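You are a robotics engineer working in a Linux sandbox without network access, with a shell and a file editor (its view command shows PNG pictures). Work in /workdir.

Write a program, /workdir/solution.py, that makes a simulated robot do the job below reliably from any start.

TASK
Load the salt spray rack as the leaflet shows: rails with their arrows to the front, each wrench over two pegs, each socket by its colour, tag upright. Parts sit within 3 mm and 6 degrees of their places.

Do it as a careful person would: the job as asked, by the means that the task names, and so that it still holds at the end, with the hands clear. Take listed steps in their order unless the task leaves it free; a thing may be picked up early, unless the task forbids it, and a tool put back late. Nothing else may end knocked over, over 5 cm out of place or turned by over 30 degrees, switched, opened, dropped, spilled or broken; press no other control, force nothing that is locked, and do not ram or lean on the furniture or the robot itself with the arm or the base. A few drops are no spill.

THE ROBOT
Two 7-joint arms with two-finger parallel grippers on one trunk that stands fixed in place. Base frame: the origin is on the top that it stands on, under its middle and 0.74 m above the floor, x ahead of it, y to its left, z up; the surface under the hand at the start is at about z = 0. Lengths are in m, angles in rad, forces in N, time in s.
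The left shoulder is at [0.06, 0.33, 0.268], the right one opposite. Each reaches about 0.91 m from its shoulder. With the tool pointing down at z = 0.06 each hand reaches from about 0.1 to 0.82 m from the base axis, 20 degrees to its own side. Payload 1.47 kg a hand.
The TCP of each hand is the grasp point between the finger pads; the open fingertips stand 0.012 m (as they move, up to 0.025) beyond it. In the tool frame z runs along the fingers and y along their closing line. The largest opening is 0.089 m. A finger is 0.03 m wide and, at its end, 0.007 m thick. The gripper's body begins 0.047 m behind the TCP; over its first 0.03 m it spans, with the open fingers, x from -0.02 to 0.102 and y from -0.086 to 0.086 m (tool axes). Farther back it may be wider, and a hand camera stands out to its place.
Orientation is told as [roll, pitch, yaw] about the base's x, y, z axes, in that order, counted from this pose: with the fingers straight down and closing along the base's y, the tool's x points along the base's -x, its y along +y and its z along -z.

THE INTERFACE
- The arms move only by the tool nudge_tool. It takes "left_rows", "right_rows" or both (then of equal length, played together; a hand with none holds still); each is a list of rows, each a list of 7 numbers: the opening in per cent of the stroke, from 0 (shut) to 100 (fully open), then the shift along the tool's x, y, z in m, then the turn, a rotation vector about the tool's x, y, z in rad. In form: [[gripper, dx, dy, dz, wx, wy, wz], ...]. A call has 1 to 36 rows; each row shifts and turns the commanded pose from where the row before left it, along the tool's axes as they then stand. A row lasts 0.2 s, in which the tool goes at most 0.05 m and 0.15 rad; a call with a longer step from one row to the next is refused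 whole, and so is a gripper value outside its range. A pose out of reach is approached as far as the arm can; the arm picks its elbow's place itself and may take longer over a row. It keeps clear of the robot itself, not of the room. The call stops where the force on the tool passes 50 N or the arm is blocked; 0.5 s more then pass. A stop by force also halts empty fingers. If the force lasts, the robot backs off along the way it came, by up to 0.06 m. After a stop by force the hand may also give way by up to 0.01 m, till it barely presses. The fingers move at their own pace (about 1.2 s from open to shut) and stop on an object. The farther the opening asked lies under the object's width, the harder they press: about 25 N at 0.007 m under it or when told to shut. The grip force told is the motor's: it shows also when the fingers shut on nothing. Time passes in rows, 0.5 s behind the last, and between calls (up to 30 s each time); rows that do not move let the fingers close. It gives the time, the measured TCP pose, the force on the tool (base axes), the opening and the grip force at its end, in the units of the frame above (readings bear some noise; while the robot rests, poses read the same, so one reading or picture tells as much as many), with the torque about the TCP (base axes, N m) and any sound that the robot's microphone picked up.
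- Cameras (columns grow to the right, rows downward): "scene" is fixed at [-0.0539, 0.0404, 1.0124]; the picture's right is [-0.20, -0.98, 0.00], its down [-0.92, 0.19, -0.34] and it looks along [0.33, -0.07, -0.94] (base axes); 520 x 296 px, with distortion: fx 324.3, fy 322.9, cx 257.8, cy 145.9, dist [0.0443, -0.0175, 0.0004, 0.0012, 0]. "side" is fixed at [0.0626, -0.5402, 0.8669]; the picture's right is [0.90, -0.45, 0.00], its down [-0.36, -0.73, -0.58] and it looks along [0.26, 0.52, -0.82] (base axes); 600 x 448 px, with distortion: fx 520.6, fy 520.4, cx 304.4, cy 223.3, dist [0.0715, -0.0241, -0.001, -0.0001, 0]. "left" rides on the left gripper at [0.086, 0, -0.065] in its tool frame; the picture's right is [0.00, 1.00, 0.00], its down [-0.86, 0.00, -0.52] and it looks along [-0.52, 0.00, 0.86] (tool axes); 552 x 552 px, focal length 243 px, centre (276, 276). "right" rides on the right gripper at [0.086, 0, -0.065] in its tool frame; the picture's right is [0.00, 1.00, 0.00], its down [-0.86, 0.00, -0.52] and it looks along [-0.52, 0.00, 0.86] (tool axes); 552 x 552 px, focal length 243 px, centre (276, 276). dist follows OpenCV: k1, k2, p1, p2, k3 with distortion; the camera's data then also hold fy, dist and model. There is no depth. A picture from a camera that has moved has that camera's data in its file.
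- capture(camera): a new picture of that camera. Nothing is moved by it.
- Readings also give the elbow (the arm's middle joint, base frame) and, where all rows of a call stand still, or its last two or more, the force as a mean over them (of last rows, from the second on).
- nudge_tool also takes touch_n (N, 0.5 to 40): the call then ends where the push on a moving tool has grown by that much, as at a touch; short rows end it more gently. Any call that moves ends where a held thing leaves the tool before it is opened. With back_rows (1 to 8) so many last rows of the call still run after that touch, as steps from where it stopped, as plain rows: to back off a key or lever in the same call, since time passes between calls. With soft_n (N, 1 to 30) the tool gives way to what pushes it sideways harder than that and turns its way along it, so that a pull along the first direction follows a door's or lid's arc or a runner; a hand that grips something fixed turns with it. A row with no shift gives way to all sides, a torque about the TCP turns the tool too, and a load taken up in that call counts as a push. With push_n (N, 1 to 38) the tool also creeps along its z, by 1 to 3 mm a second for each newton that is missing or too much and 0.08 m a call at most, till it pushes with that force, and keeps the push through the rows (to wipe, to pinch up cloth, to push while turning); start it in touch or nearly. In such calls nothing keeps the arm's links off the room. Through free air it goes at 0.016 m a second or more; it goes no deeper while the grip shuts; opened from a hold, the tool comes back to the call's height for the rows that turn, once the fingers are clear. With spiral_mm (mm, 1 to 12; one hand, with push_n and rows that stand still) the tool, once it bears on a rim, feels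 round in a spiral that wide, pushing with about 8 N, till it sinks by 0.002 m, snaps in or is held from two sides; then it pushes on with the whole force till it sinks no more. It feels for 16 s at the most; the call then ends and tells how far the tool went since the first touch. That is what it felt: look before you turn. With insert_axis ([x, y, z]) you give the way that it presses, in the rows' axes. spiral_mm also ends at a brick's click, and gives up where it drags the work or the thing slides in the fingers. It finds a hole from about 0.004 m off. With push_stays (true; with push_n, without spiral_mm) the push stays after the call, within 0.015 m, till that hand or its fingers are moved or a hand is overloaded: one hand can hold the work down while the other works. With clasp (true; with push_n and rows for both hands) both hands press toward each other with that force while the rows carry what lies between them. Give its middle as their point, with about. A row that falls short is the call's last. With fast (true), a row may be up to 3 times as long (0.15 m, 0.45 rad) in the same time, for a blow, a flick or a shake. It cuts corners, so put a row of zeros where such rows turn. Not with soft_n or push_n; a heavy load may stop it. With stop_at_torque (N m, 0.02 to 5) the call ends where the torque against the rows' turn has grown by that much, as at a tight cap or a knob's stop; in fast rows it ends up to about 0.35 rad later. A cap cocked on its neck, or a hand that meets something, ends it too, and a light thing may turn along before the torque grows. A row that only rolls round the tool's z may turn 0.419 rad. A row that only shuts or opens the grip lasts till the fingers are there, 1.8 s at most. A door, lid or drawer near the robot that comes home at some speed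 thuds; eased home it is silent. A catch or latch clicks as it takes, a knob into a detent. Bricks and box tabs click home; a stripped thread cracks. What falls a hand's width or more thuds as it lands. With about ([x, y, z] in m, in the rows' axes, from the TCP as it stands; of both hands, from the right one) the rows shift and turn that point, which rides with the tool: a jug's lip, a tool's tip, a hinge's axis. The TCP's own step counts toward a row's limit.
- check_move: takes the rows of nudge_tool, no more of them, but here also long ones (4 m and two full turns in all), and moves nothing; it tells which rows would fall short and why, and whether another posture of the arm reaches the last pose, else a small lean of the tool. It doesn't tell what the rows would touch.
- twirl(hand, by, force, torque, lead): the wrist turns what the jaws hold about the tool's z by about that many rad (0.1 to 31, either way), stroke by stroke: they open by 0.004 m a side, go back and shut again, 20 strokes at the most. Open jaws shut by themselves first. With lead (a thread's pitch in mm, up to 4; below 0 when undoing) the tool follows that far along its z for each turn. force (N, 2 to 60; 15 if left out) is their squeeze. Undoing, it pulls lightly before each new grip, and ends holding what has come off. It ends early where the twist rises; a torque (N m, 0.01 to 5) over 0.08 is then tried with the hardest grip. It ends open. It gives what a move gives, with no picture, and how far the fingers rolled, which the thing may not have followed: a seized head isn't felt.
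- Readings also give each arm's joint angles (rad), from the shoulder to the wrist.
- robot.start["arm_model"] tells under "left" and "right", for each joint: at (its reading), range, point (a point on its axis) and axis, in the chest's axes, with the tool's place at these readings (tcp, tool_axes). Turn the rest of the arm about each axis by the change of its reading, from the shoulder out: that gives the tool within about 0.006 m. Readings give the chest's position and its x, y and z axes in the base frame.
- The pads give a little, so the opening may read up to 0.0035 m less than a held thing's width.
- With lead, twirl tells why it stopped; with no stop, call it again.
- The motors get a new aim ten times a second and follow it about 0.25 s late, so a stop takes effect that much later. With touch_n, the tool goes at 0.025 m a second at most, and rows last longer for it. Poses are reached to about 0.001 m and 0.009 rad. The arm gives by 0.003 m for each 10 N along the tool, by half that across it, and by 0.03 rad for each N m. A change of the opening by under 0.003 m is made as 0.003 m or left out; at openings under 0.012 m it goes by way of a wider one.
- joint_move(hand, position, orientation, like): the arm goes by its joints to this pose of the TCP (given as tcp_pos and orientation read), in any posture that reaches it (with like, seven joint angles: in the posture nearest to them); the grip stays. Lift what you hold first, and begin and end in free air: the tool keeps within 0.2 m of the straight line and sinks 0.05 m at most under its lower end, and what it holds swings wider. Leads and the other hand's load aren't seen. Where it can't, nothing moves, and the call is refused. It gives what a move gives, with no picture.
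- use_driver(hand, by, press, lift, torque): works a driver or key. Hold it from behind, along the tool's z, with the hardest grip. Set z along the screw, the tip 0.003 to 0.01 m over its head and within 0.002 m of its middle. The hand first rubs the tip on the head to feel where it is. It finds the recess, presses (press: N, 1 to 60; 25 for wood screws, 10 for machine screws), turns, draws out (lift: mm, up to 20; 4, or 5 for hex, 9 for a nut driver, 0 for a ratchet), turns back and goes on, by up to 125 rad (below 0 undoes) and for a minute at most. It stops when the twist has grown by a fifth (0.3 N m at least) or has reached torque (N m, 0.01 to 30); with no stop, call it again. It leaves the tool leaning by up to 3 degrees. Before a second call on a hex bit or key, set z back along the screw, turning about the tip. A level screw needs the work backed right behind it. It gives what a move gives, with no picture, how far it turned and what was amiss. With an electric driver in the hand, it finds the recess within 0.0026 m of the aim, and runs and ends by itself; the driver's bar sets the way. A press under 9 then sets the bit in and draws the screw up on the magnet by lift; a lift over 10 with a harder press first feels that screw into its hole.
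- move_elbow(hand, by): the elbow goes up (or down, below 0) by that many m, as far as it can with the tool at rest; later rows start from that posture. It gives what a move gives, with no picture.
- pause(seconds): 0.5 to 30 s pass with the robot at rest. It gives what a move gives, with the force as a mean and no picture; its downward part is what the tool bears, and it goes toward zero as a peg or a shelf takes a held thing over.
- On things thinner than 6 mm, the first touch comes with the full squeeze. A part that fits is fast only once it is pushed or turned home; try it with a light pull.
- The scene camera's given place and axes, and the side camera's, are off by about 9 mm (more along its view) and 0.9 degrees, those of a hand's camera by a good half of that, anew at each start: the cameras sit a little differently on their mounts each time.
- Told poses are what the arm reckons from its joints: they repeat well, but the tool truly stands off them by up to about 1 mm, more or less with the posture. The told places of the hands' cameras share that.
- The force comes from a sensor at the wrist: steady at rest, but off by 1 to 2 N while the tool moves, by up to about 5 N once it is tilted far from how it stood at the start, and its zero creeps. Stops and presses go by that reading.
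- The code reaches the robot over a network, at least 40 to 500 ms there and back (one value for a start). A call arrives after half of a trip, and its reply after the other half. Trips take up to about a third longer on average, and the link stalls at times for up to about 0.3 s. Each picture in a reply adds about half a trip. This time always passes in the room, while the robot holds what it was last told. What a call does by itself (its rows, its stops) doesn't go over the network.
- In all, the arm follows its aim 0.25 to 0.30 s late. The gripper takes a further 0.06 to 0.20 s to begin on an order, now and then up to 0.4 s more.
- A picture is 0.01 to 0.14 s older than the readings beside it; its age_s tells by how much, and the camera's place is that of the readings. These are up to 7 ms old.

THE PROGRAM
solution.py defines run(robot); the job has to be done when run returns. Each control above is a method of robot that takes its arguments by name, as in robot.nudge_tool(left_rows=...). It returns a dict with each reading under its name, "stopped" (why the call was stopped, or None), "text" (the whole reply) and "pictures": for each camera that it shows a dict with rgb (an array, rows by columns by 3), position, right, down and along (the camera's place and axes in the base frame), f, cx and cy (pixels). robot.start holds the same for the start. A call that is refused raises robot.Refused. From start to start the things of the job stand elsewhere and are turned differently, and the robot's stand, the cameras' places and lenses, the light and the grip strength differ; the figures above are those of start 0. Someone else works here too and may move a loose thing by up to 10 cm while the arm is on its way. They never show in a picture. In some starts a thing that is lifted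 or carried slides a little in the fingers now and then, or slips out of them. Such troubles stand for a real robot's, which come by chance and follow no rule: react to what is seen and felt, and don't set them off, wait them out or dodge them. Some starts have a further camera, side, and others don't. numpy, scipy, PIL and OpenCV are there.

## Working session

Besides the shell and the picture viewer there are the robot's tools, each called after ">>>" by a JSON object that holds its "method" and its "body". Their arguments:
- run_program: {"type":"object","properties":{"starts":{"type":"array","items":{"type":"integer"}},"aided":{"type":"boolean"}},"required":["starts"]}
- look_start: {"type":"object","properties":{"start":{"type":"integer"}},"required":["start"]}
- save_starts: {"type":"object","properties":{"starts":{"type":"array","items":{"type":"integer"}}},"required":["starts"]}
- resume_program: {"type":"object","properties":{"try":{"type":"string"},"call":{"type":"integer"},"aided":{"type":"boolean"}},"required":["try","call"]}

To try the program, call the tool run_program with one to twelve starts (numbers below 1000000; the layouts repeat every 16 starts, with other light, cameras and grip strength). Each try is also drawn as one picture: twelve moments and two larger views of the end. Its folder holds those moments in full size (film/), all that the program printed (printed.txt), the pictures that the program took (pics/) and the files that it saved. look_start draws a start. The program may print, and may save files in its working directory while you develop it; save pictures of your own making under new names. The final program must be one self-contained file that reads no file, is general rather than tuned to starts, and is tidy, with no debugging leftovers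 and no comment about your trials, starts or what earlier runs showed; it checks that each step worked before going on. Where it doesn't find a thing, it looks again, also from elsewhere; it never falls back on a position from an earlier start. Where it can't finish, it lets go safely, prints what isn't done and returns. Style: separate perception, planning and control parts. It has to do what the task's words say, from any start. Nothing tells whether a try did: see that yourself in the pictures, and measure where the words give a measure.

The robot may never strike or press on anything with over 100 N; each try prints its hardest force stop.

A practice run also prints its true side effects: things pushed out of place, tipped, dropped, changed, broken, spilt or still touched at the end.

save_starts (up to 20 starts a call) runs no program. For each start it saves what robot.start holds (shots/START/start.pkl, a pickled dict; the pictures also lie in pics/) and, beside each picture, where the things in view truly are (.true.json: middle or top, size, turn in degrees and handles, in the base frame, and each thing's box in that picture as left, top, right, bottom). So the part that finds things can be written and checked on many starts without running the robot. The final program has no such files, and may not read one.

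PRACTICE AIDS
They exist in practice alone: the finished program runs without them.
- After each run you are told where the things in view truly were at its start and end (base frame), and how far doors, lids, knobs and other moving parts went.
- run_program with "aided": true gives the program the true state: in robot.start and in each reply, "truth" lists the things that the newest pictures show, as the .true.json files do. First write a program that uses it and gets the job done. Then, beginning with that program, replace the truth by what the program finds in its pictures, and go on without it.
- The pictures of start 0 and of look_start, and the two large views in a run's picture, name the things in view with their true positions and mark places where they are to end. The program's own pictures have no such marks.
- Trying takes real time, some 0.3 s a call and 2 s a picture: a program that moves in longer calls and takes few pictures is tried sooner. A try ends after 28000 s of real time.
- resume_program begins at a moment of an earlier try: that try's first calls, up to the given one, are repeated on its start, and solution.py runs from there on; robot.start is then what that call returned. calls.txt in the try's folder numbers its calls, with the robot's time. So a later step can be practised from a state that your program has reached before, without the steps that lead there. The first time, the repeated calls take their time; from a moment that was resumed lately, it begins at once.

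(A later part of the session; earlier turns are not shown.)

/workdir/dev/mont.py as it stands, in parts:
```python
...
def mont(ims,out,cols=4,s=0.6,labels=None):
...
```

View /workdir/v/a.png

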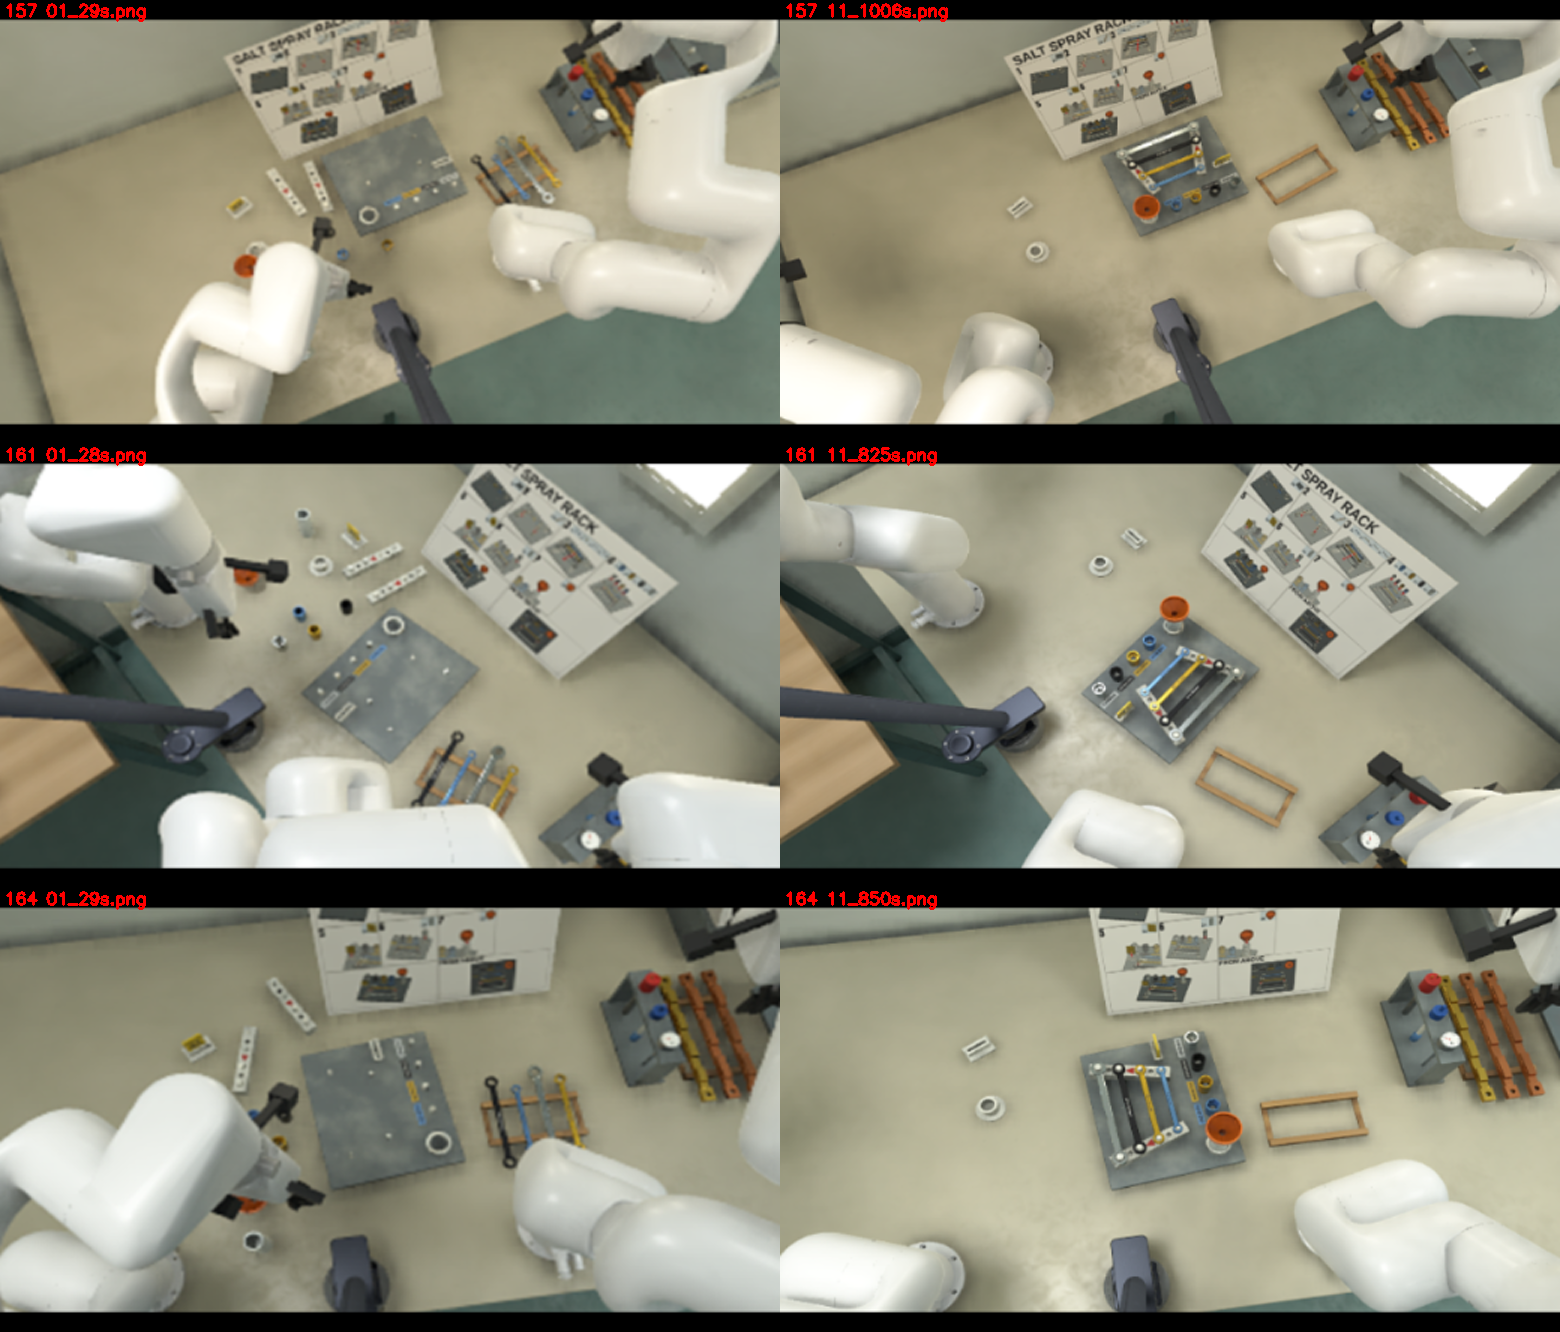

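>>> {"method": "run_program", "body": {"starts": [168,169,170,171,172,173]}}

```text
start 168: the program ran to its end; ended at 599 s after 310 calls; force stops 0; side effects: none; picture: runs/041_start168/film.png
truly, at the start (base frame, m): rack base middle [0.325, -0.05, 0.017], turned -90.0 degrees; peg rail middle [0.4, 0.135, 0.018], turned -90.0 degrees; peg rail middle [0.431, 0.185, 0.018], turned -92.0 degrees; silver ring wrench middle [0.346, -0.334, 0.017], turned -23.0 degrees; silver test socket middle [0.173, 0.165, 0.019], turned -84.0 degrees; black ring wrench middle [0.377, -0.26, 0.017], turned -23.0 degrees; black test socket middle [0.284, 0.144, 0.019], turned -113.0 degrees; gold ring wrench middle [0.33, -0.371, 0.017], turned -23.0 degrees; gold test socket middle [0.227, 0.171, 0.019], turned -84.0 degrees; blue ring wrench middle [0.362, -0.297, 0.017], turned -23.0 degrees; blue test socket middle [0.27, 0.205, 0.019], turned -86.0 degrees; collector tube middle [0.051, 0.192, 0.038], turned 39.0 degrees; fog funnel middle [0.188, 0.296, 0.023], turned 120.0 degrees; batch tag middle [0.46, 0.297, 0.029], turned -112.0 degrees; wrench rest middle [0.354, -0.315, 0.007], turned -113.0 degrees; leaflet middle [0.59, -0.061, 0.133], turned -88.0 degrees
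truly, at the end (base frame, m): rack base middle [0.325, -0.05, 0.017], turned -90.0 degrees; peg rail middle [0.29, 0.025, 0.032], turned -106.0 degrees; peg rail middle [0.289, -0.125, 0.032], turned -74.0 degrees; silver ring wrench middle [0.238, -0.049, 0.041], turned -90.0 degrees; silver test socket middle [0.411, 0.063, 0.033], turned -22.0 degrees; black ring wrench middle [0.272, -0.05, 0.04], turned -90.0 degrees; black test socket middle [0.41, 0.015, 0.033], turned -90.0 degrees; gold ring wrench middle [0.307, -0.05, 0.04], turned -90.0 degrees; gold test socket middle [0.409, -0.034, 0.033], turned -96.0 degrees; blue ring wrench middle [0.343, -0.049, 0.04], turned -90.0 degrees; blue test socket middle [0.41, -0.082, 0.033], turned -94.0 degrees; collector tube middle [0.403, -0.148, 0.052], turned -20.0 degrees; fog funnel middle [0.402, -0.148, 0.096], turned 150.0 degrees; batch tag middle [0.345, 0.062, 0.037], turned -91.0 degrees; stem thermometer middle [0.287, -0.5, 0.069], turned -90.0 degrees; air pipe middle [0.345, -0.5, 0.077], turned -90.0 degrees
The rack is loaded.

start 169: the program ran to its end; ended at 847 s after 340 calls; force stops 0; side effects: none; picture: runs/041_start169/film.png
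truly, at the start (base frame, m): rack base middle [0.265, -0.042, 0.017], turned -93.0 degrees; peg rail middle [0.384, 0.147, 0.018], turned -88.0 degrees; peg rail middle [0.399, 0.2, 0.018], turned -86.0 degrees; silver ring wrench middle [0.262, -0.318, 0.017], turned -3.0 degrees; silver test socket middle [0.099, 0.062, 0.019], turned -99.0 degrees; black ring wrench middle [0.267, -0.238, 0.017], turned -3.0 degrees; black test socket middle [0.282, 0.147, 0.019], turned -106.0 degrees; gold ring wrench middle [0.26, -0.358, 0.017], turned -3.0 degrees; gold test socket middle [0.188, 0.163, 0.019], turned -61.0 degrees; blue ring wrench middle [0.265, -0.278, 0.017], turned -3.0 degrees; blue test socket middle [0.29, 0.198, 0.019], turned 179.0 degrees; collector tube middle [0.322, 0.374, 0.038], turned 95.0 degrees; fog funnel middle [0.195, 0.292, 0.023], turned 133.0 degrees; batch tag middle [0.378, 0.302, 0.029], turned -82.0 degrees; leaflet middle [0.542, -0.112, 0.133], turned -92.0 degrees; wrench rest middle [0.264, -0.298, 0.007], turned -93.0 degrees
truly, at the end (base frame, m): rack base middle [0.265, -0.042, 0.017], turned -93.0 degrees; peg rail middle [0.234, 0.035, 0.032], turned -109.0 degrees; peg rail middle [0.226, -0.115, 0.032], turned -78.0 degrees; silver ring wrench middle [0.177, -0.036, 0.041], turned -93.0 degrees; silver test socket middle [0.356, 0.065, 0.033], turned -92.0 degrees; black ring wrench middle [0.213, -0.038, 0.04], turned -93.0 degrees; black test socket middle [0.354, 0.017, 0.033], turned -86.0 degrees; gold ring wrench middle [0.247, -0.041, 0.04], turned -93.0 degrees; gold test socket middle [0.35, -0.031, 0.033], turned -93.0 degrees; blue ring wrench middle [0.282, -0.043, 0.04], turned -93.0 degrees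; blue test socket middle [0.349, -0.079, 0.033], turned -154.0 degrees; collector tube middle [0.338, -0.144, 0.052], turned 121.0 degrees; fog funnel middle [0.337, -0.144, 0.096], turned 144.0 degrees; batch tag middle [0.291, 0.071, 0.037], turned -93.0 degrees; stem thermometer middle [0.287, -0.5, 0.069], turned -90.0 degrees; air pipe middle [0.345, -0.5, 0.077], turned -90.0 degrees
Trying again: the fingers did not close on the silver socket.
The rack is loaded.

start 170: the program ran to its end; ended at 747 s after 328 calls; force stops 0; side effects: none; picture: runs/041_start170/film.png
truly, at the start (base frame, m): rack base middle [0.293, 0.09, 0.017], turned -90.0 degrees; peg rail middle [0.4, 0.291, 0.018], turned -99.0 degrees; peg rail middle [0.471, 0.346, 0.018], turned -85.0 degrees; silver ring wrench middle [0.322, -0.183, 0.017], turned 8.0 degrees; silver test socket middle [0.139, 0.235, 0.019], turned 122.0 degrees; black ring wrench middle [0.311, -0.103, 0.017], turned 8.0 degrees; black test socket middle [0.284, 0.291, 0.019], turned -73.0 degrees; gold ring wrench middle [0.327, -0.222, 0.017], turned 8.0 degrees; gold test socket middle [0.222, 0.302, 0.019], turned 34.0 degrees; blue ring wrench middle [0.316, -0.143, 0.017], turned 8.0 degrees; blue test socket middle [0.265, 0.357, 0.019], turned -89.0 degrees; collector tube middle [0.338, 0.51, 0.038], turned 160.0 degrees; fog funnel middle [0.155, 0.468, 0.023], turned -14.0 degrees; batch tag middle [0.452, 0.43, 0.029], turned -92.0 degrees; tag holder middle [0.452, 0.43, 0.009], turned -92.0 degrees; funnel holder middle [0.31, 0.415, 0.012], turned -90.0 degrees
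truly, at the end (base frame, m): rack base middle [0.293, 0.09, 0.017], turned -90.0 degrees; peg rail middle [0.258, 0.165, 0.032], turned -106.0 degrees; peg rail middle [0.257, 0.015, 0.032], turned -75.0 degrees; silver ring wrench middle [0.204, 0.09, 0.041], turned -90.0 degrees; silver test socket middle [0.379, 0.202, 0.033], turned 157.0 degrees; black ring wrench middle [0.24, 0.089, 0.04], turned -90.0 degrees; black test socket middle [0.378, 0.154, 0.033], turned -75.0 degrees; gold ring wrench middle [0.275, 0.09, 0.04], turned -90.0 degrees; gold test socket middle [0.379, 0.106, 0.033], turned 29.0 degrees; blue ring wrench middle [0.31, 0.089, 0.04], turned -91.0 degrees; blue test socket middle [0.377, 0.058, 0.033], turned -141.0 degrees; collector tube middle [0.37, -0.009, 0.052], turned -170.0 degrees; fog funnel middle [0.371, -0.009, 0.096], turned -30.0 degrees; batch tag middle [0.313, 0.202, 0.037], turned -90.0 degrees; stem thermometer middle [0.287, -0.35, 0.069], turned -90.0 degrees; air pipe middle [0.345, -0.35, 0.077], turned -90.0 degrees
Trying again: the silver socket is no longer where it was.
The rack is loaded.

start 171: the program ran to its end; ended at 641 s after 311 calls; force stops 0; side effects: none; picture: runs/041_start171/film.png
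truly, at the start (base frame, m): rack base middle [0.415, 0.003, 0.017], turned -88.0 degrees; peg rail middle [0.445, 0.2, 0.018], turned -92.0 degrees; peg rail middle [0.475, 0.261, 0.018], turned -89.0 degrees; silver ring wrench middle [0.447, -0.275, 0.017], turned 18.0 degrees; silver test socket middle [0.201, 0.232, 0.019], turned -92.0 degrees; black ring wrench middle [0.423, -0.199, 0.017], turned 18.0 degrees; black test socket middle [0.335, 0.195, 0.019], turned -88.0 degrees; gold ring wrench middle [0.459, -0.313, 0.017], turned 18.0 degrees; gold test socket middle [0.284, 0.252, 0.019], turned 78.0 degrees; blue ring wrench middle [0.435, -0.237, 0.017], turned 18.0 degrees; blue test socket middle [0.338, 0.242, 0.019], turned -78.0 degrees; collector tube middle [0.514, 0.331, 0.038], turned 94.0 degrees; fog funnel middle [0.142, 0.06, 0.023], turned -158.0 degrees; batch tag middle [0.436, 0.348, 0.029], turned -103.0 degrees; wrench rest middle [0.441, -0.256, 0.007], turned -72.0 degrees; immersion heater middle [0.453, -0.45, 0.08], turned -90.0 degrees
truly, at the end (base frame, m): rack base middle [0.415, 0.003, 0.017], turned -88.0 degrees; peg rail middle [0.377, 0.077, 0.032], turned -103.0 degrees; peg rail middle [0.383, -0.074, 0.032], turned -72.0 degrees; silver ring wrench middle [0.327, 0.0, 0.041], turned -88.0 degrees; silver test socket middle [0.496, 0.118, 0.033], turned -88.0 degrees; black ring wrench middle [0.363, 0.0, 0.04], turned -88.0 degrees; black test socket middle [0.498, 0.069, 0.033], turned -87.0 degrees; gold ring wrench middle [0.398, 0.002, 0.04], turned -88.0 degrees; gold test socket middle [0.499, 0.022, 0.033], turned 99.0 degrees; blue ring wrench middle [0.432, 0.004, 0.04], turned -88.0 degrees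; blue test socket middle [0.502, -0.026, 0.033], turned -85.0 degrees; collector tube middle [0.498, -0.092, 0.052], turned 95.0 degrees; fog funnel middle [0.498, -0.092, 0.096], turned -127.0 degrees; batch tag middle [0.43, 0.117, 0.037], turned -87.0 degrees; stem thermometer middle [0.337, -0.45, 0.069], turned -90.0 degrees; air pipe middle [0.395, -0.45, 0.077], turned -90.0 degrees
The rack is loaded.

start 172: the program ran to its end; ended at 754 s after 331 calls; force stops 0; side effects: none; picture: runs/041_start172/film.png
truly, at the start (base frame, m): rack base middle [0.328, 0.0, 0.017], turned -89.0 degrees; peg rail middle [0.415, 0.201, 0.018], turned -91.0 degrees; peg rail middle [0.4, 0.24, 0.018], turned -90.0 degrees; silver ring wrench middle [0.298, -0.285, 0.017], turned -6.0 degrees; silver test socket middle [0.176, 0.199, 0.019], turned 168.0 degrees; black ring wrench middle [0.306, -0.205, 0.017], turned -6.0 degrees; black test socket middle [0.288, 0.188, 0.019], turned -16.0 degrees; gold ring wrench middle [0.295, -0.324, 0.017], turned -6.0 degrees; gold test socket middle [0.237, 0.208, 0.019], turned -101.0 degrees; blue ring wrench middle [0.302, -0.245, 0.017], turned -6.0 degrees; blue test socket middle [0.287, 0.242, 0.019], turned -89.0 degrees; collector tube middle [0.162, 0.267, 0.038], turned -178.0 degrees; fog funnel middle [0.565, 0.291, 0.023], turned -4.0 degrees; batch tag middle [0.4, 0.334, 0.029], turned -92.0 degrees; leaflet middle [0.607, -0.025, 0.133], turned -87.0 degrees; wrench rest middle [0.3, -0.265, 0.007], turned -96.0 degrees
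truly, at the end (base frame, m): rack base middle [0.328, 0.0, 0.017], turned -89.0 degrees; peg rail middle [0.291, 0.074, 0.032], turned -105.0 degrees; peg rail middle [0.294, -0.076, 0.032], turned -73.0 degrees; silver ring wrench middle [0.24, -0.001, 0.041], turned -89.0 degrees; silver test socket middle [0.411, 0.113, 0.033], turned 150.0 degrees; black ring wrench middle [0.275, -0.001, 0.04], turned -89.0 degrees; black test socket middle [0.412, 0.065, 0.033], turned -37.0 degrees; gold ring wrench middle [0.31, 0.0, 0.04], turned -89.0 degrees; gold test socket middle [0.413, 0.017, 0.033], turned -81.0 degrees; blue ring wrench middle [0.344, 0.0, 0.04], turned -89.0 degrees; blue test socket middle [0.414, -0.031, 0.033], turned -79.0 degrees; collector tube middle [0.408, -0.097, 0.052], turned -145.0 degrees; fog funnel middle [0.408, -0.097, 0.096], turned -18.0 degrees; batch tag middle [0.345, 0.113, 0.037], turned -88.0 degrees; stem thermometer middle [0.287, -0.45, 0.069], turned -90.0 degrees; air pipe middle [0.345, -0.45, 0.077], turned -90.0 degrees
Trying again: the fingers did not close on the black wrench.
The rack is loaded.

start 173: the program ran to its end; ended at 1821 s after 592 calls; force stops 0; side effects: none; picture: runs/041_start173/film.png
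truly, at the start (base frame, m): rack base middle [0.363, -0.152, 0.017], turned 91.0 degrees; peg rail middle [0.401, 0.022, 0.018], turned -91.0 degrees; peg rail middle [0.417, 0.094, 0.018], turned -79.0 degrees; silver ring wrench middle [0.253, -0.433, 0.017], turned 8.0 degrees; silver test socket middle [0.198, 0.094, 0.019], turned -72.0 degrees; black ring wrench middle [0.241, -0.354, 0.017], turned 8.0 degrees; black test socket middle [0.281, 0.042, 0.019], turned -52.0 degrees; gold ring wrench middle [0.259, -0.473, 0.017], turned 8.0 degrees; gold test socket middle [0.198, -0.064, 0.019], turned -62.0 degrees; blue ring wrench middle [0.247, -0.394, 0.017], turned 8.0 degrees; blue test socket middle [0.215, 0.035, 0.019], turned -84.0 degrees; collector tube middle [0.035, 0.195, 0.038], turned -128.0 degrees; fog funnel middle [0.27, 0.237, 0.023], turned -139.0 degrees; batch tag middle [0.426, 0.209, 0.029], turned -71.0 degrees; stem thermometer middle [0.287, -0.6, 0.069], turned -90.0 degrees; leaflet middle [0.607, -0.135, 0.133], turned -88.0 degrees
truly, at the end (base frame, m): rack base middle [0.363, -0.152, 0.017], turned 91.0 degrees; peg rail middle [0.399, -0.226, 0.032], turned 74.0 degrees; peg rail middle [0.397, -0.076, 0.032], turned 107.0 degrees; silver ring wrench middle [0.451, -0.151, 0.041], turned 90.0 degrees; silver test socket middle [0.299, -0.212, 0.033], turned -73.0 degrees; black ring wrench middle [0.416, -0.151, 0.04], turned 91.0 degrees; black test socket middle [0.281, 0.042, 0.019], turned -52.0 degrees; gold ring wrench middle [0.381, -0.152, 0.04], turned 91.0 degrees; gold test socket middle [0.198, -0.064, 0.019], turned -62.0 degrees; blue ring wrench middle [0.345, -0.151, 0.04], turned 91.0 degrees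; blue test socket middle [0.215, 0.035, 0.019], turned -84.0 degrees; collector tube middle [0.035, 0.195, 0.038], turned -128.0 degrees; fog funnel middle [0.27, 0.237, 0.023], turned -139.0 degrees; batch tag middle [0.426, 0.209, 0.029], turned -71.0 degrees; stem thermometer middle [0.287, -0.6, 0.069], turned -90.0 degrees; air pipe middle [0.345, -0.6, 0.077], turned -90.0 degrees
Trying again: the part has slipped out of the right hand.
Trying again: the silver socket was not found.
Trying again: the silver socket was not found.
Trying again: the silver socket was not found.
Trying again: the silver socket was not found.
Trying again: the silver socket was not found.
Trying again: the silver socket was not found.
Trying again: the silver socket was not found.
Trying again: the silver socket was not found.
Trying again: the silver socket was not found.
Trying again: the silver socket was not found.
Trying again: the silver socket was not found.
Trying again: the silver socket was not found.
Trying again: the silver socket was not found.
Trying again: the silver socket was not found.
Trying again: the silver socket was not found.
Trying again: the silver socket was not found.
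Trying again: the silver socket was not found.
Not done: silver socket, black socket, gold socket, blue socket, tag, tube, funnel
```

```bash
cd /workdir/dev; cat > ends041.txt <<'E'
168; .325 -.05 -90; .29 .025 .032 -106; .289 -.125 .032 -74; .238 -.049 .041 -90; .411 .063 .033 0; .272 -.05 .04 -90; .41 .015 .033 0; .307 -.05 .04 -90; .409 -.034 .033 0; .343 -.049 .04 -90; .41 -.082 .033 0; .403 -.148 .052 0; .402 -.148 .096 0; .345 .062 .037 -91
169; .265 -.042 -93; .234 .035 .032 -109; .226 -.115 .032 -78; .177 -.036 .041 -93; .356 .065 .033 0; .213 -.038 .04 -93; .354 .017 .033 0; .247 -.041 .04 -93; .35 -.031 .033 0; .282 -.043 .04 -93; .349 -.079 .033 0; .338 -.144 .052 0; .337 -.144 .096 0; .291 .071 .037 -93
170; .293 .09 -90; .258 .165 .032 -106; .257 .015 .032 -75; .204 .09 .041 -90; .379 .202 .033 0; .24 .089 .04 -90; .378 .154 .033 0; .275 .09 .04 -90; .379 .106 .033 0; .31 .089 .04 -91; .377 .058 .033 0; .37 -.009 .052 0; .371 -.009 .096 0; .313 .202 .037 -90
171; .415 .003 -88; .377 .077 .032 -103; .383 -.074 .032 -72; .327 0 .041 -88; .496 .118 .033 0; .363 0 .04 -88; .498 .069 .033 0; .398 .002 .04 -88; .499 .022 .033 0; .432 .004 .04 -88; .502 -.026 .033 0; .498 -.092 .052 0; .498 -.092 .096 0; .43 .117 .037 -87
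172; .328 0 -89; .291 .074 .032 -105; .294 -.076 .032 -73; .24 -.001 .041 -89; .411 .113 .033 0; .275 -.001 .04 -89; .412 .065 .033 0; .31 0 .04 -89; .413 .017 .033 0; .344 0 .04 -89; .414 -.031 .033 0; .408 -.097 .052 0; .408 -.097 .096 0; .345 .113 .037 -88
E
python3 final_meas.py ends041.txt; ls ../runs/041_start173/pics | grep png | sed 's/.png//' | sort -n | tr '\n' ' ' | sed 's/_left/L/g; s/_right/R/g' | cut -c1-900; echo; cat ../src/35_search.py; sed -n 60,276p ../src/30_view.py
```

```text
168 worst offset 1.5 mm (silver wrench), turn 1.0 deg (tag), height 0.7 mm (silver wrench)
169 worst offset 1.6 mm (black wrench), turn 0.9 deg (rail), height 0.7 mm (silver wrench)
170 worst offset 1.5 mm (tube), turn 1.0 deg (blue wrench), height 0.7 mm (silver wrench)
171 worst offset 1.5 mm (black wrench), turn 1.0 deg (tag), height 0.7 mm (silver wrench)
172 worst offset 1.3 mm (tag), turn 1.0 deg (tag), height 0.7 mm (silver wrench)
000L 000R 000_scene 000_side 008L 010L 013L 015L 018L 020L 023L 025L 028L 033R 036R 038R 041R 043R 048R 051R 056R 061R 063R 069R 077L 079L 084L 089L 091L 097L 102R 104R 109R 113R 116R 122R 125R 127R 132R 136R 139R 144R 148R 150R 154R 159R 161R 166R 170R 172R 176R 181R 183R 188R 192R 194R 198R 208R 210R 212R 215R 217R 220L 222L 225L 227L 229L 231L 236R 238R 240R 243R 245R 248L 250L 252L 254L 257L 259L 264R 266R 268R 271R 273R 276L 278L 280L 282L 284L 287L 292R 294R 296R 298R 301R 304L 306L 308L 310L 312L 314L 319R 321R 323R 325R 327R 331L 333L 335L 337L 339L 341L 345R 348R 350R 352R 354R 357L 359L 361L 363L 366L 368L 372R 374R 376R 379R 381R 383R 385R 388L 390L 392L 394L 397L 399L 402L 404L 406L 408L 410L 412L 414L 417L 419L 422R 424R 427R 429R 431R 434R 436R 439L 441L 443L 445L 447L 449L 452L 455L 457L 459L 461L 463L 465L 467L 469L 472R 474R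 478R 480R 482R 484R 486R 489L 491L 493L 495L 4



# ======================================================================================
# Perception 2: searching the table for a thing
# ======================================================================================

class Mosaic:
    """The views laid over each other on a level grid. At a thing's own heights they agree on it."""

    def __init__(self, views, area, cell):
        self.views, self.cell = views, cell
        self.origin = np.array(area[0], float)
        self.size = tuple(int(count) for count in (np.array(area[1]) - self.origin) / cell + 1)
        self.images = [np.uint8(cv2.GaussianBlur(view.image, (0, 0), 0.3 * cell * view.focal / view.eye[2]) + 0.5)
                       for view in views]
        self.layers = {}

    def laid(self, view, image, height):
        corner = np.c_[(self.cell, 0, 0), (0, self.cell, 0), (*self.origin, height) - view.eye]
        lens = np.array([[view.focal, 0, view.centre[0]], [0, view.focal, view.centre[1]], [0, 0, 1]])
        return cv2.warpPerspective(image, lens @ view.pose[:3, :3].T @ corner, self.size,
                                   flags=cv2.INTER_LINEAR | cv2.WARP_INVERSE_MAP)

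    def shares(self, height):
        """Each view's share in each cell, out of 255: near views count most."""
        if (height, 'shares') not in self.layers:
            x, y = (self.origin[k] + self.cell * np.arange(self.size[k], dtype=np.float32) for k in (0, 1))
            weights = []
            for view in self.views:
                seen = cv2.erode(self.laid(view, view.free, height), None) * (view.eye[2] > height + 0.03)
                reach = (x - view.eye[0]) ** 2 + (y[:, None] - view.eye[1]) ** 2 + (height - view.eye[2]) ** 2
                weights.append((seen / reach).astype(np.float32))
            self.layers[height, 'shares'] = np.uint8(np.array(weights) * (255 / (sum(weights) + 1.5)))
        return self.layers[height, 'shares']

    def layer(self, height, colour=None):
        """A paint's colour at that height or, with none, the edges as doubled-angle vectors."""
        if (height, colour) not in self.layers:
            total = 0
            for view, image, share in zip(self.views, self.images, self.shares(height)):
                share = np.float32(share) / 255
                if colour:
                    total += share / 255 * self.laid(view, view.paint(colour), height)
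                    continue
                flat = self.laid(view, image, height)
                dx, dy = (cv2.Sobel(flat, cv2.CV_32F, *order, scale=1 / 8) for order in ((1, 0), (0, 1)))
                xx, yy, xy = (cv2.transform(a * b, np.ones((1, 3))) for a, b in ((dx, dx), (dy, dy), (dx, dy)))
                total += share / (xx + yy + 120) * np.array([xx - yy, 2 * xy])
            self.layers[height, colour] = total
        return self.layers[height, colour]

    def template(self, shape, rest):
        """What shows of a resting shape from above: (point, layer, weight, edge's angle) for each mark."""
        eye = apply(inverse(rest), (0, 0, 50))
        points, tangents, real = shape.edges_from(eye)
        real &= ~shape.hides(points, eye) & (np.abs(tangents @ rest[2, :3]) < 0.9)
        groups = [(None, points[real], tangents[real] @ rest[:3, :3].T, 90)]
        if shape.mirrors and abs(rest[2, 2]) < 0.1:
            crest = shape.skin[shape.skin @ rest[2, :3] > 9.5 * MM]
            groups.append((None, crest, np.broadcast_to(rest[:3, 2], crest.shape), 40))
        colours = sorted(set(shape.paint) - {None})
        groups += [(colour, shape.skin[shape.paint == colour], None, 40 // len(colours)) for colour in colours]
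        marks, step = [], 1.5 * self.cell
        for colour, points, tangents, count in groups:
            chosen = np.random.default_rng(0).permutation(len(points))[:count]
            for k, point in zip(chosen, apply(rest, points[chosen])):
                layer = self.layer(step * round(point[2] / step), colour)
                weight = (0.4 / len(colours) if colour else 1) / len(chosen)
                marks.append((point, layer, weight, None if colour else np.arctan2(*tangents[k, 1::-1])))
        return marks

    def places(self, shape, rest, period, count):
        """The most likely poses of a shape that rests in the given way, turned by up to the period."""
        marks = self.template(shape, rest)
        width, height = self.size
        best, best_yaw = np.full((height, width), -1, np.float32), np.zeros((height, width))
        pad = int(max(np.linalg.norm(mark[0][:2]) for mark in marks) / self.cell) + 2
        for yaw in np.linspace(0, period, int(period * max(pad / 2, 7)) + 1, endpoint=False):
            total, spin = np.zeros((height + 2 * pad, width + 2 * pad), np.float32), turn((0, 0, yaw))
            for point, layer, weight, angle in marks:
                column, row = pad - np.rint((spin @ point)[:2] / self.cell).astype(int)
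                window = total[row:row + height, column:column + width]
                if angle is None:
                    cv2.scaleAdd(layer, weight, window, window)
                else:
                    cv2.scaleAdd(layer[0], -weight * np.cos(2 * (angle + yaw)), window, window)
                    cv2.scaleAdd(layer[1], -weight * np.sin(2 * (angle + yaw)), window, window)
            score = total[pad:-pad, pad:-pad]
            best_yaw[score > best] = yaw
            np.maximum(best, score, out=best)
        rows, columns = np.nonzero(best == cv2.dilate(best, np.ones((9, 9))))
        order = np.argsort(-best[rows, columns])[:count]
        return [(best[row, column], flat_pose(*self.origin + self.cell * np.array([column, row]), 0,
                                              best_yaw[row, column]) @ rest)
                for row, column in zip(rows[order], columns[order])]


def likeness(body, views, blockers=()):
    """How well the views show the body's edges and its colours, each from 0 to 1."""
    shape, edges, colours = body.shape, np.array([0, 8.0]), {}
    step = max(1, len(shape.skin) // 400)
    skin, paint = shape.skin[::step], shape.paint[::step]
    for view in views:
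        match = Match(body, view, 2, blockers)
        if not match.size:
            continue
        edges += match.support(), match.weight.sum()
        shown = view.shows(apply(body.pose, skin), blockers)
        shown[shown] = ~shape.hides(skin[shown], apply(inverse(body.pose), view.eye))
        for colour in set(paint[shown]) - {None}:
            pixels = view.project(apply(body.pose, skin[shown & (paint == colour)]))
            cells = pixels // (shape.grain * MM * view.focal / np.linalg.norm(body.middle - view.eye))
            pixels = pixels[np.unique(cells @ (1, 1e4), return_index=True)[1]]      # faces count as large as they look
            colours.setdefault(colour, []).extend(sample(view.paint(colour), [pixels], cv2.INTER_LINEAR)[0] / 255)
    weights = [min(len(values), 15) for values in colours.values()]
    return edges[0] / edges[1], np.dot([np.mean(values) for values in colours.values()], weights) / max(sum(weights), 1)


def printed(body, view, blockers):
    """How plainly the view shows a dark band where the body's print should be; below 0 if it is missing."""
    points, normals = apply(body.pose, body.shape.print[:, 0]), body.shape.print[:, 1] @ body.pose[:3, :3].T
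    rows = points + np.array([-5.5, 5.5, -1, -0.5, 0, 0.5, 1])[:, None, None] * MM * body.pose[:3, 2]
    facing = (unit(view.eye - points) * normals).sum(1) > 0.3
    rows = rows[:, facing & view.shows(rows[0], blockers) & view.shows(rows[1], blockers)]
    if rows.shape[1] < 8:
        return 0
    lightness = np.log(sample(view.image, view.project(rows)).mean((1, 2)) + 8)
    return lightness[:2].min() - lightness[2:].min() - 0.015


def blank(body, views, blockers):
    """Whether the views show the middle of a wrench's shaft to be plain, without the streaks of its lettering."""
    points = apply(body.pose, np.array([[(x / 2, y / 2, 2.5) for x in range(-30, 31)] for y in range(-3, 4)]) * MM)
    lines = [sample(view.image, view.project(points)).mean((0, 2))
             for view in views if view.shows(points[3], blockers).all()]
    streaks = [np.median(np.abs(2 * line[4:-4] - line[:-8] - line[8:])) for line in lines]
    return bool(streaks) and np.mean(streaks) < 2.6
        return self.pose[:3, 3]

    def paint(self, colour):
        """How well each pixel has that paint's colour, from 0 to 255.

        Tones count from the table's, which is the warmest of the large dull surfaces.
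        """
        if colour not in self.paints:
            tint = np.median(self.camera.tints, axis=0)
            table = np.abs(self.dull[:, 0] - tint[0]) < 0.04
            lightness = np.median(self.dull[table, 2]) if table.sum() > 500 else np.log(185)
            warmth, green, light = np.moveaxis(tones_of(self.image) - np.float32([*tint, lightness]), -1, 0)
            warmths, hues, lights = PAINTS[colour]
            self.paints[colour] = np.uint8(255 * within(warmth, *warmths, lambda bound: 0.03 + 0.3 * abs(bound))
                                           * within(green / np.maximum(warmth, 0.25), *hues, lambda bound: 0.1)
                                           * within(light, *lights, lambda bound: 0.15))
        return self.paints[colour]

    def pixels(self, local):
        """Projects points given in the camera's frame."""
        return local[..., :2] / np.maximum(local[..., 2:], 1e-3) * self.focal + self.centre

    def project(self, points):
        return self.pixels(apply(inverse(self.pose), points))

    def mask(self, corners):
        """Takes a convex solid, as far as it lies before the camera, out of the free part of the picture."""
        depths = (corners - self.eye) @ self.pose[:3, 2] - 0.01
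        cuts = [(corners[a] * depths[b] - corners[b] * depths[a]) / (depths[b] - depths[a])
                for a, b in itertools.product(np.flatnonzero(depths <= 0), np.flatnonzero(depths > 0))]
        if depths.max() > 0:
            hull = cv2.convexHull(self.project(np.vstack([corners[depths > 0], *cuts])).astype(np.int32))
            cv2.fillConvexPoly(self.free, hull, 0)
            cv2.polylines(self.free, [hull], True, 0, 5)

    def mask_hand(self):
        """Marks the part of the picture that the hand's own fingers and body leave free."""
        self.free = np.zeros(self.image.shape[:2], np.uint8)
        self.free[3:-3, 3:-3] = 1
        for box in (*finger_boxes(self.gap), *PALM):
            self.mask(apply(self.tool, list(itertools.product(*box.T))))

    def without(self, bodies):
        """The view with these bodies masked, so that nothing else is taken to be where they are."""
        view = copy.copy(self)
        view.free = self.free.copy()
        for corners in (apply(body.pose, hull) for body in bodies for hull in body.shape.hulls):
            view.mask(corners)
        return view

    def shows(self, points, blockers=()):
        """Which points lie in the free part of the picture, with none of the bodies before them."""
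        column, row = np.clip(np.rint(self.project(points)), 0, len(self.free) - 1).astype(int).T
        shown = self.free[row, column] > 0
        for body in blockers:
            if shown.any() and body.near_sight(points[shown], self.eye):
                local = inverse(body.pose)
                shown[shown] = ~body.shape.hides(apply(local, points[shown]), apply(local, self.eye), 0.4 * MM)
        return shown

    def crossings(self, pixels, normals, reach):
        """Offsets and strengths (0 to 1) of the edges that cross each normal within the reach."""
        offsets = np.arange(-reach - 1, reach + 1.1, 0.5)
        lines = pixels[:, None] + offsets[:, None] * normals[:, None]
        sideways = normals[:, None, ::-1] * (1, -1)
        left, middle, right = (sample(self.image, lines + k * sideways) for k in (-1, 0, 1))
        profile = (left + middle + right) / 3
        slope = np.linalg.norm(profile[:, 2:] - profile[:, :-2], axis=2)
        aslant = np.linalg.norm(left - right, axis=2)[:, 2:-2] / 2
        before, here, after = slope[:, :-2], slope[:, 1:-1], slope[:, 2:]
        peak = (here > before) & (here >= after) & (here > 1.5 * self.noise)
        offsets = offsets[2:-2] + 0.25 * (before - after) / np.where(peak, before - 2 * here + after, -1)
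        strength = here ** 2 / (here ** 2 + (3 * self.noise) ** 2 + 4 * aslant ** 2)
        return np.where(peak, offsets, 0), np.where(peak, strength, 0)


def sample(image, pixels, interpolation=cv2.INTER_CUBIC):
    pixels = np.asarray(pixels, np.float32)
    return cv2.remap(image, pixels[..., 0], pixels[..., 1], interpolation, borderMode=cv2.BORDER_REPLICATE)


@dataclass(eq=False)
class Body:
    """A shape at a place."""
    shape: Shape
    pose: np.ndarray

    @property
    def middle(self):
        return apply(self.pose, self.shape.middle)

    @property
    def skin(self):
        return apply(self.pose, self.shape.skin)

    def near_sight(self, points, eye):
        """Whether the body may stand between the eye and any of the points."""
        centre = self.middle - eye
        rays = points - eye
        along = np.clip(rays @ centre / (rays ** 2).sum(1), 0, 1)
        return np.linalg.norm(centre - along[:, None] * rays, axis=1).min() < self.shape.radius


class Match:
    """A body's visible edges in one view, with the picture's edges that lie near them."""

    def __init__(self, body, view, reach, blockers=()):
        eye = apply(inverse(body.pose), view.eye)
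        points, tangents, real = body.shape.edges_from(eye)
        real[real] = view.shows(apply(body.pose, points[real]), blockers)
        real[real] = ~body.shape.hides(points[real], eye)
        self.points, self.tangents = apply(body.pose, points[real]), tangents[real]
        self.size = len(self.points)
        if not self.size:
            return
        local = apply(inverse(view.pose), self.points)
        pixels = view.pixels(local)
        stride = view.project(apply(body.pose, points[real] + MM * tangents[real])) - pixels
        normals = unit(stride)[:, ::-1] * (1, -1)
        self.weight = np.minimum(1, np.linalg.norm(stride, axis=1) * body.shape.spacing / 2.5)
        self.offsets, self.strength = view.crossings(pixels, normals, reach)
        slope = np.c_[normals, -(normals * local[:, :2]).sum(1) / local[:, 2]] * view.focal / local[:, 2:]
        self.slope = slope @ view.pose[:3, :3].T

    def rates(self, frame):
        """Pixels that each edge point moves across its edge as the body shifts and turns in a frame."""
        slope = self.slope @ frame[:3, :3]
        return np.c_[slope, np.cross(apply(inverse(frame), self.points), slope)]

    def pull(self, moved, blur):
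        """Where the picture's edges draw the points, once they have moved so far, and how firmly."""
        near = self.strength * np.exp(-0.5 * ((self.offsets - moved[:, None]) / blur) ** 2)
        total = near.sum(1)
        return (near * self.offsets).sum(1) / (total + 1e-9), self.weight * total / (total + 0.25)

    def support(self):
        """The summed strength of the picture's edges that lie on the body's."""
        return self.weight @ (self.strength * np.exp(-0.5 * (self.offsets / 0.9) ** 2)).max(1)


def as_seen(body, view):
    """The edges of the body that face the view, each drawn to where the picture shows it."""
    shape, match = Shape(spacing=body.shape.spacing), Match(body, view, 2)
    shape.corners = body.shape.corners
    if match.size:
        nearness = match.strength * np.exp(-0.5 * match.offsets ** 2)
        offsets = match.offsets[np.arange(match.size), nearness.argmax(1)] * (nearness.max(1) > 0.25)
        points = match.points + match.slope * (offsets / (match.slope ** 2).sum(1))[:, None]
        shape.points, shape.tangents = apply(inverse(body.pose), points), match.tangents
    return shape


def settle(matches, rates, slack, spent, reach):
    """The step of the unknowns that lays the matches on their edges, and the spread that is left.

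    The unknowns are held within their slack, of which earlier steps have spent a part.
    """
    step, prior = np.zeros(len(slack)), np.diag(1 / np.square(slack))
    for blur in np.geomspace(reach / 1.7, max(reach / 4, 0.6), 7):
        normal, drive = prior.copy(), -prior @ spent
        for match, rate in zip(matches, rates):
            goal, weight = match.pull(rate @ step, blur)
            normal += rate.T @ (rate * weight[:, None]) / blur ** 2
            drive += rate.T @ (weight * goal) / blur ** 2
        step = np.linalg.solve(normal, drive)
    return step, np.linalg.inv(normal)


def stepped(step):
    return pose(step[:3], turn(step[3:]))


def slack_of(shift, tilt, lift=None, spin=None):
    """Slack in mm and degrees: level shift, tilt, rise and turn about z."""
    lift, spin = shift if lift is None else lift, tilt if spin is None else spin
    return np.maximum(np.r_[np.array([shift, shift, lift]) * MM, np.array([tilt, tilt, spin]) * DEG], 1e-6)


def fit(body, views, slack, reaches=(4, 2.5, 2), blockers=(), axes=None, riders=()):
    """The body, moved within the slack (along the given axes) to where the views show it and its riders."""
    group, spent = [body, *riders], np.zeros(6)
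    for reach in reaches:
        matches = [Match(member, view, reach, [*blockers, *(other for other in group if other is not member)])
                   for member, view in itertools.product(group, views)]
        matches = [match for match in matches if match.size]
        frame = pose(group[0].middle, axes)
        step, _ = settle(matches, [match.rates(frame) for match in matches], slack, spent, reach)
        group = [Body(member.shape, frame @ stepped(step) @ inverse(frame) @ member.pose) for member in group]
        spent += step
    return group[0]


def calibrate(bodies, views, reaches):
    """Moves the bodies on the table and corrects the cameras' mounts until all views agree."""
    cameras = list({id(view.camera): view.camera for view in views}.values())
    groups = [*bodies, *cameras, *views]
    slack = np.concatenate([slack_of(20, 0, 0, 5)] * len(bodies) + [slack_of(5, 0.6)] * len(cameras)
                           + [slack_of(0.06, 0.005)] * len(views))
    column = {id(group): slice(6 * k, 6 * k + 6) for k, group in enumerate(groups)}
    for reach in reaches:
        matches, rates = [], []
        for body, view in itertools.product(bodies, views):
            match = Match(body, view, reach, [other for other in bodies if other is not body])
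            if match.size:
                rate = np.zeros((match.size, len(slack)))
                rate[:, column[id(body)]] = match.rates(pose(body.pose[:3, 3]))
                rate[:, column[id(view)]] = rate[:, column[id(view.camera)]] = -match.rates(view.pose)
                matches.append(match)
                rates.append(rate)
        step, _ = settle(matches, rates, slack, 0 * slack, reach)
        for body in bodies:
            own = step[column[id(body)]]
            body.pose = pose(body.pose[:3, 3] + own[:3], turn(own[3:]) @ body.pose[:3, :3])
        for camera in cameras:
            camera.correction = camera.correction @ stepped(step[column[id(camera)]])
    for view in views:
        view.mask_hand()
```

```bash
cd /workdir/dev; python3 - <<'E'
import cv2,glob
from mont import mont
ns=(208,210,212,236,238,240)
ims=[cv2.imread(glob.glob('/workdir/runs/041_start173/pics/%03d_*.png'%n)[0])[0:400,40:512,::-1] for n in ns]
mont(ims,'/workdir/v/a.png',3,1.2,ns)
E
sed -n '/def socket/,/^def [a-z_]*(/p' ../src/20_things.py; sed -n '/^class Kind/,/^class Step/p' ../src/20_things.py
```

```text
def socket_shape(colour):
    shape = Shape(colour, spacing=1.5, grain=3)
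    shape.lathe(0, 0, [(0, 11.2), (15, 11.2), (18, 12.7), (37.3, 12.7), (38, 12.1)], bore=10.7)
    shape.outline([(10.7 * np.sin(angle), 10.7 * np.cos(angle), 38) for angle in np.arange(6) * np.pi / 3])
    shape.circle(0, 0, 0, 7.2)
    shape.mirrors = colour == 'silver'
    return shape


def tag_shape():
def socket_kind(colour):
    grips = round_grips(27, 25.4, (9, 3)) + round_grips(21, 25.4, (3,), 3, (-9, 9))
    grips.append(Grip((0, 0, 19), Z, 38, (8, 2), 2, (0, -9, 9)))
    return Kind(f'{colour} socket', socket_shape(colour), 0, grips=grips, tumbles=OVER,
                fine_period=np.pi / 3, guises=(0, 15, 30, 45), two_ended=True)


OVER = ((90, 0, 0), (180, 0, 0))
RACK = Kind('rack', rack_shape())
RAIL = Kind('rail', rail_shape(), tumbles=((0, 90, 0), (0, -90, 0), (90, 0, 0), (-90, 0, 0)), guises=(0, 180),
            grips=[Grip((0, y, 13), X, 22, (8, 2), abs(y) / 40) for y in range(-54, 55, 18)]
            + [Grip((0, y, 18), Z, 36, (9, 6), 2 + abs(y) / 40, (0, -7, 7)) for y, _ in RAIL_PEGS.values()])
TAG = Kind('tag', tag_shape(), np.pi, 6 * MM, tumbles=((90, 0, 0), (0, 90, 0)), two_ended=True,
           grips=[Grip((0, 0, 34), Y, 4, (12, 4)), Grip((0, 0, 23), Y, 4, (1, -9), 1.5, (0, -12, 12)),
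                  Grip((0, 0, 34), X, 36, (12, 4, 0.5), 1.5), Grip((0, 0, 12), X, 36, (4, 0.5), 3),
                  Grip((0, 0, 23), Z, 46, (4, 0.5), 3, (0, -12, 12))]
           + [Grip((0, 0, z), X, 36, (0.5,), 3, (-14.5, 14.5)) for z in (28, 38)])
TUBE = Kind('tube', tube_shape(), 0, tumbles=OVER, two_ended=True,
            grips=round_grips(58, 30, (12, 4)) + round_grips(40, 30, (8, 4), 1) + round_grips(17, 30, (4,), 2)
            + [Grip((0, 0, 37.5), Z, 75, (8, 2), 2, (0, -9, 9))])
FUNNEL = Kind('funnel', funnel_shape(), 0, tumbles=((62.4, 0, 0), *OVER),
              grips=round_grips(40, 56, (10, 4)) + round_grips(7, 22, (5, 2), 2, (0, -11, 11)))
TAG_HOLDER = Kind('tag holder', tag_holder_shape(), np.pi)
INSTRUMENT_STAND = Kind('instrument stand', instrument_stand_shape())
FURNITURE = [Kind('leaflet', leaflet_shape()), INSTRUMENT_STAND,
             Kind('funnel holder', funnel_holder_shape(), 0), Kind('wrench rest', wrench_rest_shape(), np.pi)]
SURROUNDINGS = surroundings_shape()


@dataclass(eq=False)
class Step:
    """A part's place in the rack's frame, and how far it goes down over its pegs or into its hole."""
    name: str
    kind: Kind
    place: np.ndarray
    depth: float


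def leaflet_steps():
class Kind:
    """A sort of thing."""
    name: str
    shape: Shape
    period: float = 2 * np.pi           # the turn about z after which it fits as before; 0 if it is round
    stand: float = 0.0                  # the height of its frame where it is laid out
    grips: list = ()
    tumbles: tuple = ()                 # turns (degrees) that bring it from upright to another way to rest
    slants: tuple = ()                  # and those at which it may lean on other things
    fine_period: float = None           # the turn after which even its fine features are as the leaflet shows
    guises: tuple = (0,)                # the turns about z (degrees) that only fine features tell apart
    two_ended: bool = False             # whether it looks nearly the same end for end
    lettered: bool = False              # whether only its lettering tells its upper face from the lower one

    @property
    def turns(self):
        """The turns about z at which it fits its place."""
        return np.arange(0, 2 * np.pi - 1e-6, self.period or 15 * DEG)

    def as_shown(self, yaw):
        """Whether that turn leaves even its fine features as the leaflet shows them."""
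        return not self.fine_period or np.cos(2 * np.pi * yaw / self.fine_period) > 0.99

    def lookalikes(self, fallen):
        """The changes of its pose that only its fine features tell."""
        ends = [pose(), pose(2 * self.shape.middle, DOWN)] if fallen and self.two_ended else [pose()]
        return [end @ flat_pose(0, 0, 0, yaw * DEG) for end in ends for yaw in self.guises]

    def rests(self, heights, leaning=False):
        """The poses in which it may rest on surfaces of these heights, its middle over the origin."""
        for height, tumble in itertools.product(heights, self.slants if leaning else ((0, 0, 0), *self.tumbles)):
            rotation = turn(np.multiply(tumble, DEG))
            x, y, _ = rotation @ self.shape.middle
            yield pose((-x, -y, height - (self.shape.corners @ rotation[2]).min()), rotation)


def wrench_kind(colour):
    half, radius, *_, width = WRENCHES[colour]
    spots = [x for x in range(-60, 61, 10) if abs(x) < half - radius - 17]
    grips = [Grip((x, 0, 0), axis, across, (8, 2.2), abs(x) / 15)
             for x in spots for axis, across in ((Y, width), (Z, 5))]
    return Kind(f'{colour} wrench', wrench_shape(colour), np.pi, 16.5 * MM, grips, tumbles=((90, 0, 0), (57, 0, 0)),
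                slants=((0, 10, 0), (0, 19, 0)), fine_period=2 * np.pi, guises=(0, 180), lettered=True)


def socket_kind(colour):
    grips = round_grips(27, 25.4, (9, 3)) + round_grips(21, 25.4, (3,), 3, (-9, 9))
    grips.append(Grip((0, 0, 19), Z, 38, (8, 2), 2, (0, -9, 9)))
    return Kind(f'{colour} socket', socket_shape(colour), 0, grips=grips, tumbles=OVER,
                fine_period=np.pi / 3, guises=(0, 15, 30, 45), two_ended=True)


OVER = ((90, 0, 0), (180, 0, 0))
RACK = Kind('rack', rack_shape())
RAIL = Kind('rail', rail_shape(), tumbles=((0, 90, 0), (0, -90, 0), (90, 0, 0), (-90, 0, 0)), guises=(0, 180),
            grips=[Grip((0, y, 13), X, 22, (8, 2), abs(y) / 40) for y in range(-54, 55, 18)]
            + [Grip((0, y, 18), Z, 36, (9, 6), 2 + abs(y) / 40, (0, -7, 7)) for y, _ in RAIL_PEGS.values()])
TAG = Kind('tag', tag_shape(), np.pi, 6 * MM, tumbles=((90, 0, 0), (0, 90, 0)), two_ended=True,
           grips=[Grip((0, 0, 34), Y, 4, (12, 4)), Grip((0, 0, 23), Y, 4, (1, -9), 1.5, (0, -12, 12)),
                  Grip((0, 0, 34), X, 36, (12, 4, 0.5), 1.5), Grip((0, 0, 12), X, 36, (4, 0.5), 3),
                  Grip((0, 0, 23), Z, 46, (4, 0.5), 3, (0, -12, 12))]
           + [Grip((0, 0, z), X, 36, (0.5,), 3, (-14.5, 14.5)) for z in (28, 38)])
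TUBE = Kind('tube', tube_shape(), 0, tumbles=OVER, two_ended=True,
            grips=round_grips(58, 30, (12, 4)) + round_grips(40, 30, (8, 4), 1) + round_grips(17, 30, (4,), 2)
            + [Grip((0, 0, 37.5), Z, 75, (8, 2), 2, (0, -9, 9))])
FUNNEL = Kind('funnel', funnel_shape(), 0, tumbles=((62.4, 0, 0), *OVER),
              grips=round_grips(40, 56, (10, 4)) + round_grips(7, 22, (5, 2), 2, (0, -11, 11)))
TAG_HOLDER = Kind('tag holder', tag_holder_shape(), np.pi)
INSTRUMENT_STAND = Kind('instrument stand', instrument_stand_shape())
FURNITURE = [Kind('leaflet', leaflet_shape()), INSTRUMENT_STAND,
             Kind('funnel holder', funnel_holder_shape(), 0), Kind('wrench rest', wrench_rest_shape(), np.pi)]
SURROUNDINGS = surroundings_shape()


@dataclass(eq=False)
class Step:
```

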